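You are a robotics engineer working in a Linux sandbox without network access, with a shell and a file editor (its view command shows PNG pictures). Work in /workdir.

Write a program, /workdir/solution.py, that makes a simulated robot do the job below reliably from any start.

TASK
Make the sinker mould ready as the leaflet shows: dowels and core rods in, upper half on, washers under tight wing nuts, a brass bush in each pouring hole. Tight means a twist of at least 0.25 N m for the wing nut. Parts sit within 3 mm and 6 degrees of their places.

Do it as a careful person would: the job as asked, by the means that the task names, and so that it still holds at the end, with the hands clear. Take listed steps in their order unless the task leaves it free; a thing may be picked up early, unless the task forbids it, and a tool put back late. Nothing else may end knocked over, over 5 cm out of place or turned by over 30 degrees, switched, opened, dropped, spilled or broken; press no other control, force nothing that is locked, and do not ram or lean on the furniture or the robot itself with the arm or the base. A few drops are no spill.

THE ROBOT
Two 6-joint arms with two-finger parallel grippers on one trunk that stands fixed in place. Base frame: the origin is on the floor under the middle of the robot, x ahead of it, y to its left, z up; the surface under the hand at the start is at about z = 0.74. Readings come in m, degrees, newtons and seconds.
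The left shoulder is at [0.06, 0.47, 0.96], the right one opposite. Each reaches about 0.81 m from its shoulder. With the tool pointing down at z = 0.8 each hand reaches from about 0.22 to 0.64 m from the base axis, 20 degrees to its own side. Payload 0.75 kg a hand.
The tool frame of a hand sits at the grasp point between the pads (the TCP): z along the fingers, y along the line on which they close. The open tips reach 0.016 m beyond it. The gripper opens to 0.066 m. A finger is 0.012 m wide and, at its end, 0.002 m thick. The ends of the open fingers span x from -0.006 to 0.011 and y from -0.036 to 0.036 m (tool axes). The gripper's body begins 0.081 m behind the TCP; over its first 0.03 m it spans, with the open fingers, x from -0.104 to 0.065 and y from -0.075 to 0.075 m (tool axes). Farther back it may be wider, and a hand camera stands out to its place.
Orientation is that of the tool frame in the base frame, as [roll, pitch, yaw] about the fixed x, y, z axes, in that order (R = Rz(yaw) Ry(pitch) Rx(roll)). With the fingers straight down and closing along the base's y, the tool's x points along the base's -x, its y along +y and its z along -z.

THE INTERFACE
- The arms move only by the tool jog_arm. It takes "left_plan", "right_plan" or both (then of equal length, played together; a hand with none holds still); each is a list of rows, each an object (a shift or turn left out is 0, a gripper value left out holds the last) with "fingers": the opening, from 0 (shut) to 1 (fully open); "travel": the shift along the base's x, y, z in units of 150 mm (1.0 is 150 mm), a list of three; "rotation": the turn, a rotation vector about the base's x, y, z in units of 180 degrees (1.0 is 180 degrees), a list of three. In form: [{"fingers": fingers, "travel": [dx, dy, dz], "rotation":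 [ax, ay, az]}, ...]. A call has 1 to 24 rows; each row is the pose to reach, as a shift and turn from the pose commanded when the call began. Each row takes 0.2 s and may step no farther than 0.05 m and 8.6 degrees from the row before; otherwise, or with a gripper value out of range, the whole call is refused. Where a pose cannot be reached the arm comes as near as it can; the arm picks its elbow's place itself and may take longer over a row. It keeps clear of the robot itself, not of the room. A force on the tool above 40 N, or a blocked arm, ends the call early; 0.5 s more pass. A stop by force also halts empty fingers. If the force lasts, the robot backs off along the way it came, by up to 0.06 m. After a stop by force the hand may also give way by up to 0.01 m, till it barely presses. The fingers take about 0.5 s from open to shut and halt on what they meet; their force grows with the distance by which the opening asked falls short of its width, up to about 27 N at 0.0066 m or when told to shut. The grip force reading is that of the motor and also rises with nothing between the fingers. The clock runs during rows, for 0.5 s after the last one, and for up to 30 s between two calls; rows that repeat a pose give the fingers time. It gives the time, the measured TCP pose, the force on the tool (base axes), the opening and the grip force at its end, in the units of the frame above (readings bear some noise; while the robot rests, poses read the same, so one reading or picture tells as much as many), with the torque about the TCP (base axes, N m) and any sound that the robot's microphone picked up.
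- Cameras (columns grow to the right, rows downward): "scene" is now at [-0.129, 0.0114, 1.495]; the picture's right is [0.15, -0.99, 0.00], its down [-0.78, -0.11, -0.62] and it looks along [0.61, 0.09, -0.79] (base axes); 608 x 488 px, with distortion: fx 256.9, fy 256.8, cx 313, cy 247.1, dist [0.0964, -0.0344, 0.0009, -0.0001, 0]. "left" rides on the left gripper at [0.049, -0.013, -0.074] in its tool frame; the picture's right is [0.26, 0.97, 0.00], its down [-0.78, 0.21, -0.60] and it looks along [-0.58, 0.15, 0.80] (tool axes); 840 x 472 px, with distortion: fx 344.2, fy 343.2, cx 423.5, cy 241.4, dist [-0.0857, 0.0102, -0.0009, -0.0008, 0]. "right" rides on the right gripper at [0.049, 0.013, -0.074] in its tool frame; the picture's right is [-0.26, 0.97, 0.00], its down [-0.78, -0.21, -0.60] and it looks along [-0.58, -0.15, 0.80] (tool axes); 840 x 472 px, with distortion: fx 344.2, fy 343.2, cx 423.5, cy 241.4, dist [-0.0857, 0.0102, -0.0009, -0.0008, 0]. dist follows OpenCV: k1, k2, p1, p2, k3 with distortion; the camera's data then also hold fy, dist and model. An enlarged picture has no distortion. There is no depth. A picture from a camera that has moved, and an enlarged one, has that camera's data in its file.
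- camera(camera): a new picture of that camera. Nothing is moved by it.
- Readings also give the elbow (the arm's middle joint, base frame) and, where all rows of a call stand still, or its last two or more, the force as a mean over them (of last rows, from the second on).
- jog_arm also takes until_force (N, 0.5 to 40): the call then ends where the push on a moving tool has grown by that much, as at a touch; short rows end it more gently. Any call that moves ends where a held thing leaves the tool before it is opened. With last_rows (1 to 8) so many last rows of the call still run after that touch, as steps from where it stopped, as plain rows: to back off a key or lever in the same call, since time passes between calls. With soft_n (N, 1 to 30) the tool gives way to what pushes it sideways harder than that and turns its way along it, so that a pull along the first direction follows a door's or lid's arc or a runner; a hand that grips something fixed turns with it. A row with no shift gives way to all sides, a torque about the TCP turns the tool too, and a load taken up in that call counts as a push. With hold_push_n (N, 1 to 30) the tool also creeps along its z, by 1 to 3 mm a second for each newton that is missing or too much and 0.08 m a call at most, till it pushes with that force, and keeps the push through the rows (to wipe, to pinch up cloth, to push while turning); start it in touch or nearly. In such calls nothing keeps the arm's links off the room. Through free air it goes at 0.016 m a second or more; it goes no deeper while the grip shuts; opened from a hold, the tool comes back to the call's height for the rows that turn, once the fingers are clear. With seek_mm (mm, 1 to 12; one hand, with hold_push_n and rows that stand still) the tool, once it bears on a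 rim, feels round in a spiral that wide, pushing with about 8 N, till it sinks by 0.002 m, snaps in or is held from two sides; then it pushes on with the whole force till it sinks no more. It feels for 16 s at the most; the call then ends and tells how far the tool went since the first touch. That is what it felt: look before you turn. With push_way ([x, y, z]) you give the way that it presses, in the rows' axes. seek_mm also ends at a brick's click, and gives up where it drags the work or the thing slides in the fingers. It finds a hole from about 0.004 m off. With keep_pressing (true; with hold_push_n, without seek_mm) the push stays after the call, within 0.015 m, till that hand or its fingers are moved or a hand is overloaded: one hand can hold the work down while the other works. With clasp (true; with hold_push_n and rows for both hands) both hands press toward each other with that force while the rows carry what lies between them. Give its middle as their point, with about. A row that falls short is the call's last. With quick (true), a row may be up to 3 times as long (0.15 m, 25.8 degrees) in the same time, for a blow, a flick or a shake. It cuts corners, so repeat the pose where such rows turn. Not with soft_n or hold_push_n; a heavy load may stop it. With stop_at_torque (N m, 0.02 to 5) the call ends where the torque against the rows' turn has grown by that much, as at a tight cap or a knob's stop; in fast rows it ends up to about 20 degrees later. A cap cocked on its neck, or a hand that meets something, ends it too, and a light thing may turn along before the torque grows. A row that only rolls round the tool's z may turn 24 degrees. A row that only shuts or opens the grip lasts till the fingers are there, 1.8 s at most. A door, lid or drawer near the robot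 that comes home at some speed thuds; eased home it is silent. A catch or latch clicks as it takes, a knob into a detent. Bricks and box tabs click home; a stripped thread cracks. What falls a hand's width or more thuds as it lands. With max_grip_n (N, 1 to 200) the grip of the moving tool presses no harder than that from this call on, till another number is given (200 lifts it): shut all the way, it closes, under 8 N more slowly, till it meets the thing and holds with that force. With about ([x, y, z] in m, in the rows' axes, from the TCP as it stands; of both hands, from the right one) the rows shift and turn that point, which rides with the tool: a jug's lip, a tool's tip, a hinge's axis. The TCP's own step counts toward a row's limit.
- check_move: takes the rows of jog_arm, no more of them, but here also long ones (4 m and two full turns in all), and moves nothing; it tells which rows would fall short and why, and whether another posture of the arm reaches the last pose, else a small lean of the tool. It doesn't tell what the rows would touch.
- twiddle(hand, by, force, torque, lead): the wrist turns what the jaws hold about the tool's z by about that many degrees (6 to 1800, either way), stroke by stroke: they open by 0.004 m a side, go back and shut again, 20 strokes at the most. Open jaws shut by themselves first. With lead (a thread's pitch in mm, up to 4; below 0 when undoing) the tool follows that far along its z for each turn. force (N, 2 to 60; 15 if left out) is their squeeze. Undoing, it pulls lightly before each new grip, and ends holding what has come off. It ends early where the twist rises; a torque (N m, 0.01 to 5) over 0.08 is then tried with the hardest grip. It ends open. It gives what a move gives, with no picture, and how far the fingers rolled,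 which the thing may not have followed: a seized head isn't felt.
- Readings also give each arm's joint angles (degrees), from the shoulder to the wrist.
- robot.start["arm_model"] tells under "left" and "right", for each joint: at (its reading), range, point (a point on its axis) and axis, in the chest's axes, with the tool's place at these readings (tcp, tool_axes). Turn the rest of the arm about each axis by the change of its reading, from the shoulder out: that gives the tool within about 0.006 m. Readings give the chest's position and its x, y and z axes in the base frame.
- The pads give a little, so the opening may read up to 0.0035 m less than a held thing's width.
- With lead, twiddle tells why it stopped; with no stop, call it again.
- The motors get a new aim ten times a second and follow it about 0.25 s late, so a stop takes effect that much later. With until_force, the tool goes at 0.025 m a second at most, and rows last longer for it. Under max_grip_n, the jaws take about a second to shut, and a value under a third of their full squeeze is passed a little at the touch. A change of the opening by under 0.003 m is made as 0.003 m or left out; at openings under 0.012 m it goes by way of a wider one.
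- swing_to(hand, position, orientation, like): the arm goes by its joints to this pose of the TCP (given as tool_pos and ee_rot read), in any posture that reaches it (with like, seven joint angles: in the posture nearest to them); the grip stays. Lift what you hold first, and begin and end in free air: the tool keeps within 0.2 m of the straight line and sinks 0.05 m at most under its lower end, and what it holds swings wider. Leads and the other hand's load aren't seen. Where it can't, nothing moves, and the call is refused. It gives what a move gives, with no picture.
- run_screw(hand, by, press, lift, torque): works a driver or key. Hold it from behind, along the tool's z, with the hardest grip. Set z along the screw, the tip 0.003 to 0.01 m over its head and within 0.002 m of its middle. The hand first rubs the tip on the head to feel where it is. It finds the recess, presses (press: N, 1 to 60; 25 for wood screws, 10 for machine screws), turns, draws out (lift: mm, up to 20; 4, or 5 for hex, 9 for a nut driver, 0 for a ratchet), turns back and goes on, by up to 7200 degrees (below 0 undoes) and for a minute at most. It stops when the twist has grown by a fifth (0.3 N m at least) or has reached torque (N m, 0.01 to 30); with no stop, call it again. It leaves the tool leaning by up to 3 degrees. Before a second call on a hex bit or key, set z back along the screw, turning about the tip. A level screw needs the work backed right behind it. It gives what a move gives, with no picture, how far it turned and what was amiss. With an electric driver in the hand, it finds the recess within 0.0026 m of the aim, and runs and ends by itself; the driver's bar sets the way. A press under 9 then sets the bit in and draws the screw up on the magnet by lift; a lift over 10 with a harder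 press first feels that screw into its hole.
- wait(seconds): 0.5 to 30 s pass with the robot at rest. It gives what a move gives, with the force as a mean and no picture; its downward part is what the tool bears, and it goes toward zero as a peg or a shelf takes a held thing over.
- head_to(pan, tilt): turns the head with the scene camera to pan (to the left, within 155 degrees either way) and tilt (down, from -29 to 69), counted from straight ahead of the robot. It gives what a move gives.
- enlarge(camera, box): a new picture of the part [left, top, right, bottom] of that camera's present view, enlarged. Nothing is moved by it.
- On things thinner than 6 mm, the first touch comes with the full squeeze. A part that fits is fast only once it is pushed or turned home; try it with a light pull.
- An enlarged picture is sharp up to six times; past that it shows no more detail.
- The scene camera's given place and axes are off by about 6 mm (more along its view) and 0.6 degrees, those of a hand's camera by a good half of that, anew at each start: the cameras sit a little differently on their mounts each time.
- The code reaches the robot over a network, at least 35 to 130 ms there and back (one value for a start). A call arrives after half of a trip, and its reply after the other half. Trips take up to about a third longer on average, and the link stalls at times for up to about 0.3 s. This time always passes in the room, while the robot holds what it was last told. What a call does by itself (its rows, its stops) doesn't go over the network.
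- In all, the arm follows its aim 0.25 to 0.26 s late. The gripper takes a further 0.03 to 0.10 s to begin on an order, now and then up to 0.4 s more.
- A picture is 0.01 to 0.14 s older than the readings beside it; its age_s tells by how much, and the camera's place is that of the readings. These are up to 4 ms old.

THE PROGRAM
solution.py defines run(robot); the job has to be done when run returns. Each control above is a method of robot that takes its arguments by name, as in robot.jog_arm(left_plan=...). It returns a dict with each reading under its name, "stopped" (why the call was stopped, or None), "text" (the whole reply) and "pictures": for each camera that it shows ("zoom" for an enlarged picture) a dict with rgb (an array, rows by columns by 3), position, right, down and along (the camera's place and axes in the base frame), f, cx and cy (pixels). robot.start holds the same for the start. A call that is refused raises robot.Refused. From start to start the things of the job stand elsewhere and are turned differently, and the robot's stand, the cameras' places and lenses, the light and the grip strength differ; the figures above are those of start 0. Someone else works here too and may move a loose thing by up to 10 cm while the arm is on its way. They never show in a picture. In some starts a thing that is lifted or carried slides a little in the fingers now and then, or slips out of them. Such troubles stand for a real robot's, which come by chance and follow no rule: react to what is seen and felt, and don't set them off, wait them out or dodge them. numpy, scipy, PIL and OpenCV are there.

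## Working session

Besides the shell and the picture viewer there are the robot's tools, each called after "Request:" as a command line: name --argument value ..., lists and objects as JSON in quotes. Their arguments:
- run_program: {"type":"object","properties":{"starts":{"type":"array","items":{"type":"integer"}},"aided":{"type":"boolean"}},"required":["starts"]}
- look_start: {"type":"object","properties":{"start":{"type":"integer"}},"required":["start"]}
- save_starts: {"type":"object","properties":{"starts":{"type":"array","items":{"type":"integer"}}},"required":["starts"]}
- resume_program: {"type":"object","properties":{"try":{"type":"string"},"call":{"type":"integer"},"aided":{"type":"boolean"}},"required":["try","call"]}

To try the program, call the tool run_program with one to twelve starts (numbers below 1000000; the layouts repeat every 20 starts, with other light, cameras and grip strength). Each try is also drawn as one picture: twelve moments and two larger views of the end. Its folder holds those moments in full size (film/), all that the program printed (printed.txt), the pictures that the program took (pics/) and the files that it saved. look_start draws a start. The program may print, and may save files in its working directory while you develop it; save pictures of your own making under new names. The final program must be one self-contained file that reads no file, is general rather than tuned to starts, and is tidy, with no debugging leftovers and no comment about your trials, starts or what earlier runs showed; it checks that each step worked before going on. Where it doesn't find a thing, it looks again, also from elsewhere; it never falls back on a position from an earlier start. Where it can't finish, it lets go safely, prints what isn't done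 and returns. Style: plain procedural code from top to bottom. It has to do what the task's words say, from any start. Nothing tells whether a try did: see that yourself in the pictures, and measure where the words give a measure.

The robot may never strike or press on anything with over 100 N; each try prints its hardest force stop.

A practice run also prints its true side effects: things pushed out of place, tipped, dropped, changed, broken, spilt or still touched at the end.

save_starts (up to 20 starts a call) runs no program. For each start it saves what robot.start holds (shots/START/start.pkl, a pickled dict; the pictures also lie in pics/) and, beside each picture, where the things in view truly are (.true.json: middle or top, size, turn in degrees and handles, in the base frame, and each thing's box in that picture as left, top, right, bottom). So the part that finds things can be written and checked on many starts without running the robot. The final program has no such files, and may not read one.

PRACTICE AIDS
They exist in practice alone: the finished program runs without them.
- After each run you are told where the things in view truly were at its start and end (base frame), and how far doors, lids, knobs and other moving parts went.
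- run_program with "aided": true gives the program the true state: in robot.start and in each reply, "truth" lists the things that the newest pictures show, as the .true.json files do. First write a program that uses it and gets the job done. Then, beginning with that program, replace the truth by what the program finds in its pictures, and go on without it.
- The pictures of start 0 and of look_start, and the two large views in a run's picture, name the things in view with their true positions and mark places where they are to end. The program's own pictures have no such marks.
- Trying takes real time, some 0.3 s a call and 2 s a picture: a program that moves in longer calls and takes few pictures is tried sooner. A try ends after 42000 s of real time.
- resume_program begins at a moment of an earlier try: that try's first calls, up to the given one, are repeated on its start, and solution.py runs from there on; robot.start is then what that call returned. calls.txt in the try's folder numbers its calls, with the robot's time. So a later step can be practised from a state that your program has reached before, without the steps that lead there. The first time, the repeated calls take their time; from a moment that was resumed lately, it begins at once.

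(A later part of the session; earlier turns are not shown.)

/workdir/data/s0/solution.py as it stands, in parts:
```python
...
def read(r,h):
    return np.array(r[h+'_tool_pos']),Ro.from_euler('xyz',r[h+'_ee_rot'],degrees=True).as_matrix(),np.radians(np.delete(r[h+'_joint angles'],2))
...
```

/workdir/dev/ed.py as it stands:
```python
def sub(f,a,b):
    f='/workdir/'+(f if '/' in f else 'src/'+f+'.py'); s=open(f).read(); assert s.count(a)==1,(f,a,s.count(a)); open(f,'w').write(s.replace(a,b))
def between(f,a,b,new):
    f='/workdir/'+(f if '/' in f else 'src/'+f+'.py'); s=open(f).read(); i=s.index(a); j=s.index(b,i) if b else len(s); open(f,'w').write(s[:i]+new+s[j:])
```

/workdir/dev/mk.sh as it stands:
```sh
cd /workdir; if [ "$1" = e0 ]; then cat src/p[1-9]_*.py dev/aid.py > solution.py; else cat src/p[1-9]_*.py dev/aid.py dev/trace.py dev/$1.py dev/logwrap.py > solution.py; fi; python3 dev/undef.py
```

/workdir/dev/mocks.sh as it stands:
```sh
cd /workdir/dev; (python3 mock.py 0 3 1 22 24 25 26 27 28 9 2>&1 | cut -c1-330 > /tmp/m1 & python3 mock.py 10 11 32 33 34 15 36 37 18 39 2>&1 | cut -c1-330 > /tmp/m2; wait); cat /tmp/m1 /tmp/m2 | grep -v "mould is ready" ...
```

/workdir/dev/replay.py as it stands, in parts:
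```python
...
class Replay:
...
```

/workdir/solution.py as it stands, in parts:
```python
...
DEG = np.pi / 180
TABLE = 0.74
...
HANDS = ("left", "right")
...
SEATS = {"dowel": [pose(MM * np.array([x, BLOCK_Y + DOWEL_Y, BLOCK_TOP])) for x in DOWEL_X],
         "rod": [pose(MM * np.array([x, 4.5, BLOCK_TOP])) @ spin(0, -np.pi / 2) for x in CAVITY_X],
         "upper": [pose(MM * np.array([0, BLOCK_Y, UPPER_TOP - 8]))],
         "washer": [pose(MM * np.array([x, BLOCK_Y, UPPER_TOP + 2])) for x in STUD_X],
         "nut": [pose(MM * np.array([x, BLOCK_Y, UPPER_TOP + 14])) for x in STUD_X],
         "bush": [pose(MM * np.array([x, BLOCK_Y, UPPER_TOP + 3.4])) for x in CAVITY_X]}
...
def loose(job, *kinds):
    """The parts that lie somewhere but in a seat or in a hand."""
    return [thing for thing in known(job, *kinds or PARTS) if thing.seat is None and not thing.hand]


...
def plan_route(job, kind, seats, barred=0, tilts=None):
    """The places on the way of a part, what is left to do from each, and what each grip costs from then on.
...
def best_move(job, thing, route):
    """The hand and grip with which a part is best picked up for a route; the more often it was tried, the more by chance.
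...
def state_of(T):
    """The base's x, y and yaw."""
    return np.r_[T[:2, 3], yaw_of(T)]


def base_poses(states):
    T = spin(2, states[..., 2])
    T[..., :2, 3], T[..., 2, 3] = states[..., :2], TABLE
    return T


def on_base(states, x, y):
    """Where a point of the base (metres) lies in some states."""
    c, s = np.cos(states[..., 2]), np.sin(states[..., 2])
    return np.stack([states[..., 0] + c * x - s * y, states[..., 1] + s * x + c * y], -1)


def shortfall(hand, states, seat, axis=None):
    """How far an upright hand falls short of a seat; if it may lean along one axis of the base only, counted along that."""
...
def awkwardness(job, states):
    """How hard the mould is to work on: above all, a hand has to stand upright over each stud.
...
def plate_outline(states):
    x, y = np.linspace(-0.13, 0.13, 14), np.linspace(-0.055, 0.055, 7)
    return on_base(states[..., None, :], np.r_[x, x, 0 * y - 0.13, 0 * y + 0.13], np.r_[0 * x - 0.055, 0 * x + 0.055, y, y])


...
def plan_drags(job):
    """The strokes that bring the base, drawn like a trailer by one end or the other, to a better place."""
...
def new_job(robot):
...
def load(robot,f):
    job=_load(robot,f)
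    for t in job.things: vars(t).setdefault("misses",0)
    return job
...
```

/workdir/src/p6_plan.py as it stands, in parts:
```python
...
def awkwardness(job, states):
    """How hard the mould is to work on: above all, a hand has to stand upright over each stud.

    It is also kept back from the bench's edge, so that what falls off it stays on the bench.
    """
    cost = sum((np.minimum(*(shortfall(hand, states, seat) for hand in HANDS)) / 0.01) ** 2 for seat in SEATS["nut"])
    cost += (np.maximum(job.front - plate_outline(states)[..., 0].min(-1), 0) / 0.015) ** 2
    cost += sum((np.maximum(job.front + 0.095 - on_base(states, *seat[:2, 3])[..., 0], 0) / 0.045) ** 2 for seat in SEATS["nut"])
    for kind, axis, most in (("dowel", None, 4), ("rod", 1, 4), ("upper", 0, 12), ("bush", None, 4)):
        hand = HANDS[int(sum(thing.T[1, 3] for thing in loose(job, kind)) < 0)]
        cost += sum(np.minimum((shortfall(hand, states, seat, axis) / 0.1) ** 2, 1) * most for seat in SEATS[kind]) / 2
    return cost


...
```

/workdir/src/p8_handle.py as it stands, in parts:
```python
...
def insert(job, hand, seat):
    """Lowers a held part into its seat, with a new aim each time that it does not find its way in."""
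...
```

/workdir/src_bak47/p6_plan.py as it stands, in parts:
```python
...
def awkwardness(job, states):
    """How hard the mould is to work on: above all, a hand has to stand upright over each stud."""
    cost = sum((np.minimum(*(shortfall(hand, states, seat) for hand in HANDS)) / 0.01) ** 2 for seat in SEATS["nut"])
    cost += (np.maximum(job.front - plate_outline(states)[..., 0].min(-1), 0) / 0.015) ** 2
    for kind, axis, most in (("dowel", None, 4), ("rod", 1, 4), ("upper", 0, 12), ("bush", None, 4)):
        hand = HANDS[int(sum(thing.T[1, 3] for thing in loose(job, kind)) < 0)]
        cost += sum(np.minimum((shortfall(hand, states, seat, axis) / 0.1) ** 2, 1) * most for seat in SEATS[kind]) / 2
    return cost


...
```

```bash
cd /workdir && sed -n 30,80p dev/mock.py; grep -h "DRAG\|base at" runs/04[3-6]_start{162,182,222,242}/out.txt 2>/dev/null| cut -c1-120; ls runs | grep -E "start(162|182|202|222|242)"
```

```text
    job.robot.width=.052; dr(job,s); job.base.T=pose([*s.states[-1][:2],TABLE])@spin(2,s.states[-1][2]); out.append('D')
S.drag=drag
pu=S.pick_up
def pick_up(job,m,r):
    out.append(f"{m.thing.kind[0]}{m.hand[0]}{[g is m.grip for g in GRIPS[m.thing.kind]].index(True)}({m.effort:.0f}/{m.cost:.0f})")
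    if len(out)>45: raise Trouble('loop')
    return pu(job,m,r)
S.pick_up=pick_up

sa=S.push_aside
def push_aside(job,t):
    out.append('S'+t.kind[0]); job.robot.width=0; sa(job,t)
S.push_aside=push_aside
def on_stud(job,hand,nut,vague=False):
    nut.T=raised(nut.T,-.002); return (nut.T-job.base.T@nut.stud)[2,3]
S.on_stud=on_stud
tw=S.twist
def twist(job,h): tw(job,h); return any(t.stud is not None and t.seat is None and (t.T-job.base.T@t.stud)[2,3]<.002 for t in job.things)
S.twist=twist; S.tighten=lambda *a:True; S.MOST_IDLE=3; S.forget=lambda job:None
for n in [int(a) for a in sys.argv[1:]] or SETS:
    r=Replay(n); S.forget=forget; job=new_job(r); S.forget=lambda job:None; old=pickle.load(open(f'/workdir/data/s{n}/job.pkl','rb')); job.clutter,job.front,job.scene=old.clutter,old.front,None
    job.clutter=np.where(job.clutter<TABLE-.001,job.clutter,cv2.morphologyEx(job.clutter,cv2.MORPH_CLOSE,np.ones((1,41))))
    for a,b in zip(job.things,old.things): a.T=b.T
    job.robot=Mock(job); out=[]; t=time.time()
    S.new_job=lambda r:job; S.run(job.robot)
    print(n,(job.base.T[:2,3]*1e3).round(),round(yaw_of(job.base.T)/DEG),'cpu',round(time.time()-t),'sim',round(job.robot.t),' '.join(out),flush=True)
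[75] DRAG left -1 6 tool z [ 0.  0. -1.] to [478.54  99.89  51.27]
[90]   base at [479.9, 103.5] 51.8
[90] DRAG left 1 9 tool z [ 0.  0. -1.] to [424.51 115.85  70.1 ]
[107]   base at [430.3, 117.2] 70.8
[107] DRAG left 1 12 tool z [-0.  0. -1.] to [356.31  87.79  93.93]
[127]   base at [362.9, 95.1] 96.1
[127] DRAG left -1 2 tool z [-0.17  0.   -0.98] to [351.18  89.17  91.95]
[138]   base at [351.9, 91.7] 92.8
[75] DRAG left -1 4 tool z [ 0.  0. -1.] to [478.2  111.41  47.25]
[89]   base at [479.2, 112.1] 48.3
[89] DRAG left 1 13 tool z [ 0.  0. -1.] to [398.91 130.47  74.71]
[109]   base at [406.4, 131.3] 75.6
[109] DRAG left 1 9 tool z [-0.  0. -1.] to [355.78  87.78  90.65]
[127]   base at [358.7, 96.6] 93.8
[127] DRAG right -1 2 tool z [ 0.  0. -1.] to [348.17  85.64  90.01]
[146]   base at [344.2, 90.5] 89.2
[75] DRAG left -1 6 tool z [ 0.  0. -1.] to [475.62 101.06  51.43]
[90]   base at [476.4, 104.0] 52.1
[90] DRAG left 1 9 tool z [ 0.  0. -1.] to [421.06 116.49  70.43]
[107]   base at [426.8, 116.6] 71.2
[107] DRAG left 1 13 tool z [-0.  0. -1.] to [346.9   85.97  96.52]
[128]   base at [350.8, 93.5] 99.7
[128] DRAG right -1 3 tool z [ 0.  0. -1.] to [333.3   85.09  93.41]
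[142]   base at [331.0, 90.1] 92.9
043_start162
044_start182
046_start242
```

```bash
cd /workdir && bash dev/mk.sh e0; cat > dev/q2.py <<'EOF'
from replay import *
import solution as S
n=int(sys.argv[1])
r=Replay(n); job=new_job(r); old=pickle.load(open(f'/workdir/data/s{n}/job.pkl','rb')); job.clutter,job.front,job.scene=old.clutter,old.front,None
job.clutter=np.where(job.clutter<TABLE-.001,job.clutter,cv2.morphologyEx(job.clutter,cv2.MORPH_CLOSE,np.ones((1,41))))
for a,b in zip(job.things,old.things): a.T=b.T
print('front',job.front)
for i in range(7):
    st=state_of(job.base.T); t=time.time(); p=plan_drags(job)
    print(np.round(st*[1e3,1e3,1/DEG]),'awk %.1f'%awkwardness(job,st),[(s.hand[0],s.end,np.round(s.states[-1]*[1e3,1e3,1/DEG]).tolist()) for s in p], 'awk %.1f'%awkwardness(job,p[-1].states[-1]) if p else '', '%.1fs'%(time.time()-t))
    if not p: break
    job.base.T=base_poses(p[0].states[-1])
EOF
cd dev && python3 q2.py 22
```

```text
front 0.30000000000000004
[471. 131.  39.] awk 10.1 [('l', -1, [474.0, 97.0, 49.0])] awk 8.8 4.0s
[474.  97.  49.] awk 8.8 []  2.8s
```

```bash
cd /workdir && cat > dev/q2.py <<'EOF'
from replay import *
import solution as S
exec(open('/workdir/dev/q2v.py').read())
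for n in map(int,sys.argv[1:]):
    r=Replay(n); job=new_job(r); old=pickle.load(open(f'/workdir/data/s{n}/job.pkl','rb')); job.clutter,job.front,job.scene=old.clutter,old.front,None
    job.clutter=np.where(job.clutter<TABLE-.001,job.clutter,cv2.morphologyEx(job.clutter,cv2.MORPH_CLOSE,np.ones((1,41))))
    for a,b in zip(job.things,old.things): a.T=b.T
    s0=state_of(job.base.T); k=0
    for i in range(10):
        p=plan_drags(job)
        if not p: break
        job.base.T=base_poses(p[0].states[-1]); k+=1
    st=state_of(job.base.T); up=loose(job,'upper')[0]
    route=plan_route(job,'upper',[job.base.T@SEATS['upper'][0]]); m=best_move(job,up,route)
    nut=[np.min([shortfall(h,st,s) for h in HANDS]) for s in SEATS['nut']]
    print(n%20,'front %.0f'%(job.front*1e3),np.round(s0*[1e3,1e3,1/DEG]),k,'->',np.round(st*[1e3,1e3,1/DEG]),'awk %.1f'%S.awkwardness(job,st),'upper %s %.1f/%.1f'%(m.hand[0],m.effort,m.cost),'short',np.round(np.array(nut)*1e3),'edge',[round((on_base(st,*s[:2,3])[0]-job.front)*1e3) for s in SEATS['nut']],flush=True)
EOF
cat > dev/q2v.py <<'EOF'
def awkwardness(job, states):
    cost = sum((np.minimum(*(shortfall(hand, states, seat) for hand in HANDS)) / 0.01) ** 2 for seat in SEATS["nut"])
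    cost += (np.maximum(job.front - plate_outline(states)[..., 0].min(-1), 0) / 0.015) ** 2
    cost += sum((np.maximum(job.front + 0.095 - on_base(states, *seat[:2, 3])[..., 0], 0) / 0.06) ** 2 for seat in SEATS["nut"])
    for kind, axis, most in (("dowel", None, 4), ("rod", 1, 4), ("upper", 0, 24), ("bush", None, 4)):
        hand = HANDS[int(sum(thing.T[1, 3] for thing in loose(job, kind)) < 0)]
        cost += sum(np.minimum((shortfall(hand, states, seat, axis) / 0.1) ** 2, 1) * most for seat in SEATS[kind]) / 2
    return cost
S.awkwardness=awkwardness
EOF
cat > dev/q2.sh <<'EOF'
cd /workdir/dev; (python3 q2.py 0 3 1 22 24 25 26 27 28 9 > /tmp/m1 2>&1 & python3 q2.py 10 11 32 33 34 15 36 37 18 39 > /tmp/m2 2>&1; wait); cat /tmp/m1 /tmp/m2 | sort -n
EOF
time bash dev/q2.sh
```

```text
0 front 242 [447.  28.  42.] 1 -> [345.   9.  66.] awk 2.6 upper r 0.2/0.4 short [0. 0.] edge [43, 130]
1 front 340 [499.  17. -12.] 7 -> [431.  24.  63.] awk 10.6 upper r 2.5/3.8 short [0. 0.] edge [27, 123]
2 front 300 [471. 131.  39.] 3 -> [344.  86.  90.] awk 10.9 upper r 1.1/8.5 short [0. 0.] edge [26, 26]
3 front 344 [531.  56. -90.] 2 -> [390.  42. -92.] awk 12.3 upper r 1.9/2.9 short [0. 0.] edge [68, 59]
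4 front 344 [523. -46.  16.] 3 -> [416. -10.  74.] awk 10.9 upper r 1.2/2.1 short [0. 0.] edge [25, 84]
5 front 346 [571.  66.  97.] 2 -> [408.  49.  88.] awk 11.0 upper r 3.4/4.4 short [0. 0.] edge [40, 48]
6 front 292 [483.  83.  16.] 4 -> [362.  45.  85.] awk 5.0 upper r 2.1/3.0 short [0. 0.] edge [42, 62]
7 front 292 [508.  21.  13.] 3 -> [413.  24.  44.] awk 7.6 upper r 0.7/7.1 short [0. 0.] edge [32, 185]
8 front 244 [ 387.  -26. -130.] 1 -> [ 351.  -12. -118.] awk 3.8 upper r 0.2/0.2 short [0. 0.] edge [172, 74]
9 front 238 [428.  83. 160.] 3 -> [ 363.   27. -137.] awk 3.3 upper r 0.2/0.6 short [0. 0.] edge [215, 59]
10 front 294 [445. -45. 160.] 5 -> [356.  -6.  89.] awk 5.8 upper r 0.2/0.3 short [0. 0.] edge [42, 46]
11 front 298 [533. -36. -88.] 3 -> [347.  -8. -90.] awk 6.5 upper r 0.2/0.4 short [0. 0.] edge [67, 67]
12 front 304 [461. -68. -10.] 4 -> [378.   2.  86.] awk 5.8 upper r 0.4/0.8 short [0. 0.] edge [49, 63]
13 front 302 [499. -36. -36.] 4 -> [353.  -6. -92.] awk 6.7 upper r 0.2/0.4 short [0. 0.] edge [72, 66]
14 front 294 [465. -26.  86.] 2 -> [396. -22.  61.] awk 6.9 upper r 0.3/0.4 short [0. 0.] edge [35, 138]
15 front 244 [402.  65.  95.] 2 -> [325.  37.  88.] awk 2.2 upper r 0.3/0.5 short [0. 0.] edge [60, 66]
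16 front 334 [523.  -1. -68.] 5 -> [382.  17. -91.] awk 9.4 upper r 0.7/1.3 short [0. 0.] edge [67, 65]
17 front 236 [448.  -6. 147.] 3 -> [312.  38.  98.] awk 2.0 upper r 0.3/0.5 short [0. 0.] edge [74, 43]
18 front 244 [ 441.  -29. -143.] 2 -> [ 356.  -16. -126.] awk 4.0 upper r 3.5/9.7 short [0. 0.] edge [189, 64]
19 front 248 [447. -14. 164.] 4 -> [325.  -5.  78.] awk 3.0 upper r 0.1/0.2 short [0. 0.] edge [37, 82]
real	3m54.726s
user	6m44.485s
sys	0m1.009s
```

```bash
cd /workdir && python3 - <<'EOF'
import sys; sys.path.insert(0,'dev')
from ed import *
sub('p6_plan','''    """How hard the mould is to work on: above all, a hand has to stand upright over each stud.

    It is also kept back from the bench's edge, so that what falls off it stays on the bench.
    """''','''    """How hard the mould is to work on: above all, a hand has to stand upright over each stud."""''')
sub('p6_plan','''    cost += sum((np.maximum(job.front + 0.095 - on_base(states, *seat[:2, 3])[..., 0], 0) / 0.045) ** 2 for seat in SEATS["nut"])
''','')
EOF
diff <(cat src_bak47/p[1-9]_*.py) <(cat src/p[1-9]_*.py) | grep '^[<>]' | cut -c1-170; echo > dev/q2v.py; bash dev/mk.sh e0; bash dev/q2.sh
```

```text
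<     """The fits of a part that explain edges which nothing else does; on the mould, its colour does not stand out."""
>     """The fits of a part that explain edges which nothing else does.
> 
>     On the mould a part's colour does not stand out, and elsewhere bright steel may mirror the ground.
>     """
<         if found:
>         if found and (lies_on_mould(job, thing) or colour_match(job, view, form, found.T, blockers) > 0.25):
<     if lies_on_mould(job, thing) and thing.kind not in ("rod", "bush"):
>     if thing.kind not in ("rod", "bush") and (lies_on_mould(job, thing) or not fits):
> def is_rolled(T):
>     return np.abs(T[..., 2, 1]) > 0.6
> 
> 
> def drawn_back(T, share=1):
>     """Where a rolled hand gets to that draws its lower finger out from under a part, along the ground."""
>     T = T.copy()
>     T[..., :2, 3] -= share * 23 * MM * unit(T[..., :2, 2])
>     return T
> 
> 
<                  + grips_along(-5.3, 9.4, 0.5, np.linspace(-30, 30, 9), roll=65)
>                  + grips_along(-5.3, 9.4, -0.5, np.linspace(-30, 30, 9), roll=65)
<             cost[:, some] += crowding(room, T[some], grip.width)
>             crowded, rolled = crowding(room, T[some], grip.width), is_rolled(T[some])
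>             for share in (0.5, 1) if rolled.any() else ():
>                 crowded[rolled] = np.maximum(crowded[rolled], crowding(room, drawn_back(T[some[rolled]], share), grip.width))
>             cost[:, some] += crowded
>     It is set down toward the hand's side, so that it stays up there if it topples forward instead.
<     upright = [job.base.T @ pose(np.array([x, BLOCK_Y, UPPER_TOP + 10]) * MM) @ spin(2, yaw * DEG)
>     upright = [job.base.T @ pose(np.array([x, BLOCK_Y, UPPER_TOP + 10]) * MM) @ spin(2, yaw * DEG) @ pose(6 * MM * EY)
<     """The hand and grip with which a part is best picked up for a route; the more often it was tried, the more by chance."""
>     """The hand and grip with which a part is best picked up for a route; the more often it was tried, the more by chance.
> 
>     A nut that the fingers have missed twice has no grip until it has been pushed free.
>     """
>     total += np.inf if thing.kind == "nut" and thing.misses > 1 else 0
< def is_rolled(T):
<     return abs(T[2, 1]) > 0.6
< 
< 
>     thing.misses += 1
<     arm.held, arm.grip, arm.load = thing, move.grip, move.grip.load
>     arm.held, arm.grip, arm.load, thing.misses = thing, move.grip, move.grip.load, 0
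<         glide(job, hand, pose(T[:3, 2] * [-0.026, -0.026, -0.002]) @ T, 7 * MM)
>         glide(job, hand, drawn_back(T), 7 * MM)
<     thing.tries += 1
>     thing.tries, thing.misses = thing.tries + 1, 0
<         job.things.append(Record(kind=kind, slot=slice(first, first + 6), T=None, hand=None, seat=None, stud=None, tries=0))
>         job.things.append(Record(kind=kind, slot=slice(first, first + 6), T=None, hand=None, seat=None, stud=None,
>                                  tries=0, misses=0))
<     """Looks whether a part that is missing is in a seat after all."""
>     """Looks whether a missing part is in a seat after all; an empty hole can pass for a dowel from one side."""
>     def shows_in(seat, thing):
>         view = view_from_above(job, (job.base.T @ seat)[:3, 3], anew=True)
>         believe_on_base(job, thing, seat, SEAT_PLAY[kind])
>         return view and (is_on_stud(job, view, thing) if kind == "nut" else follow_up(job, view, thing, (0.3, 1), (1, 3)))
> 
<             view = view_from_above(job, (job.base.T @ seat)[:3, 3], anew=True)
<             believe_on_base(job, thing, seat, SEAT_PLAY[kind])
<             if view and (is_on_stud(job, view, thing) if kind == "nut" else follow_up(job, view, thing, (0.3, 1), (1, 3))):
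<                 thing.sure = True
<             else:
<                 thing.T = None
>             thing.sure = all(shows_in(seat, thing) for _ in range(2 if kind == "dowel" else 1))
>             thing.T = thing.T if thing.sure else None
<         for search_there in (search_seats, search_mould, search_bench):
>         handled = any(thing.tries for thing in missing(job, kind))
>         for search_there in (search_seats, search_mould, search_bench)[::1 if handled else -1]:
0 front 242 [447.  28.  42.] 2 -> [293.  36.  90.] awk 1.1 upper r 0.2/0.4 short [0. 0.] edge [33, 33]
1 front 340 [499.  17. -12.] 8 -> [435.  31.  66.] awk 6.6 upper r 2.9/4.6 short [0. 0.] edge [35, 121]
2 front 300 [471. 131.  39.] 3 -> [344.  86.  90.] awk 5.4 upper r 1.1/8.5 short [0. 0.] edge [26, 26]
3 front 344 [531.  56. -90.] 2 -> [382.  44. -90.] awk 8.3 upper r 1.9/2.9 short [0. 0.] edge [57, 56]
4 front 344 [523. -46.  16.] 3 -> [416. -10.  74.] awk 9.2 upper r 1.2/2.1 short [0. 0.] edge [25, 84]
5 front 346 [571.  66.  97.] 2 -> [387.  54.  89.] awk 6.0 upper r 3.4/4.3 short [0. 0.] edge [22, 24]
6 front 292 [483.  83.  16.] 2 -> [420.  28.  45.] awk 4.7 upper r 4.9/6.5 short [0. 0.] edge [40, 190]
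7 front 292 [508.  21.  13.] 3 -> [413.  24.  44.] awk 4.6 upper r 0.7/7.1 short [0. 0.] edge [32, 185]
8 front 244 [ 387.  -26. -130.] 1 -> [ 351.  -12. -118.] awk 3.6 upper r 0.2/0.2 short [0. 0.] edge [172, 74]
9 front 238 [428.  83. 160.] 3 -> [ 361.   26. -136.] awk 2.6 upper r 0.2/0.5 short [0. 0.] edge [212, 60]
10 front 294 [445. -45. 160.] 5 -> [346.  -6.  90.] awk 4.1 upper r 0.2/0.3 short [0. 0.] edge [35, 34]
11 front 298 [533. -36. -88.] 3 -> [347.  -8. -90.] awk 6.1 upper r 0.2/0.4 short [0. 0.] edge [67, 67]
12 front 304 [461. -68. -10.] 5 -> [353.  -2.  90.] awk 4.3 upper r 0.4/0.5 short [0. 0.] edge [31, 30]
13 front 302 [499. -36. -36.] 4 -> [353.  -6. -92.] awk 6.3 upper r 0.2/0.4 short [0. 0.] edge [72, 66]
14 front 294 [465. -26.  86.] 2 -> [395. -20.  63.] awk 5.7 upper r 0.3/0.4 short [0. 0.] edge [37, 134]
15 front 244 [402.  65.  95.] 2 -> [305.  33.  93.] awk 1.1 upper r 0.2/0.4 short [0. 0.] edge [48, 38]
16 front 334 [523.  -1. -68.] 4 -> [379.  14. -91.] awk 7.7 upper r 0.7/1.2 short [0. 0.] edge [64, 61]
17 front 236 [448.  -6. 147.] 3 -> [293.  26.  91.] awk 0.8 upper r 0.2/0.3 short [0. 0.] edge [41, 37]
18 front 244 [ 441.  -29. -143.] 2 -> [ 356.  -16. -126.] awk 3.8 upper r 3.5/9.7 short [0. 0.] edge [189, 64]
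19 front 248 [447. -14. 164.] 4 -> [316.  -5.  80.] awk 2.2 upper r 0.1/0.2 short [0. 0.] edge [32, 68]
```

```bash
cd /workdir && sed -i 's/("upper", 0, 12)/("upper", 0, 24)/' src/p6_plan.py && bash dev/mk.sh e0 && (timeout 570 bash dev/mocks.sh > /tmp/mocks.txt 2>&1; cat /tmp/m1 /tmp/m2 | grep -v "mould is ready" | sed -E 's/ cpu [0-9]+ sim [0-9]+//; s/([a-z][lr])[0-9]+\([0-9]+\/([0-9]+)\)/\1\2/g')
```

```text
(no output)
```

```bash
cd /workdir && pgrep -fa mock.py; cat /tmp/m1 /tmp/m2 | head; (setsid nohup bash dev/mocks.sh > /tmp/mocks.txt 2>&1 &); sleep 5; cp -r src src_bak49; bash dev/mk.sh e6; cat dev/e6.py
```

```text
MOST_IDLE=12
```

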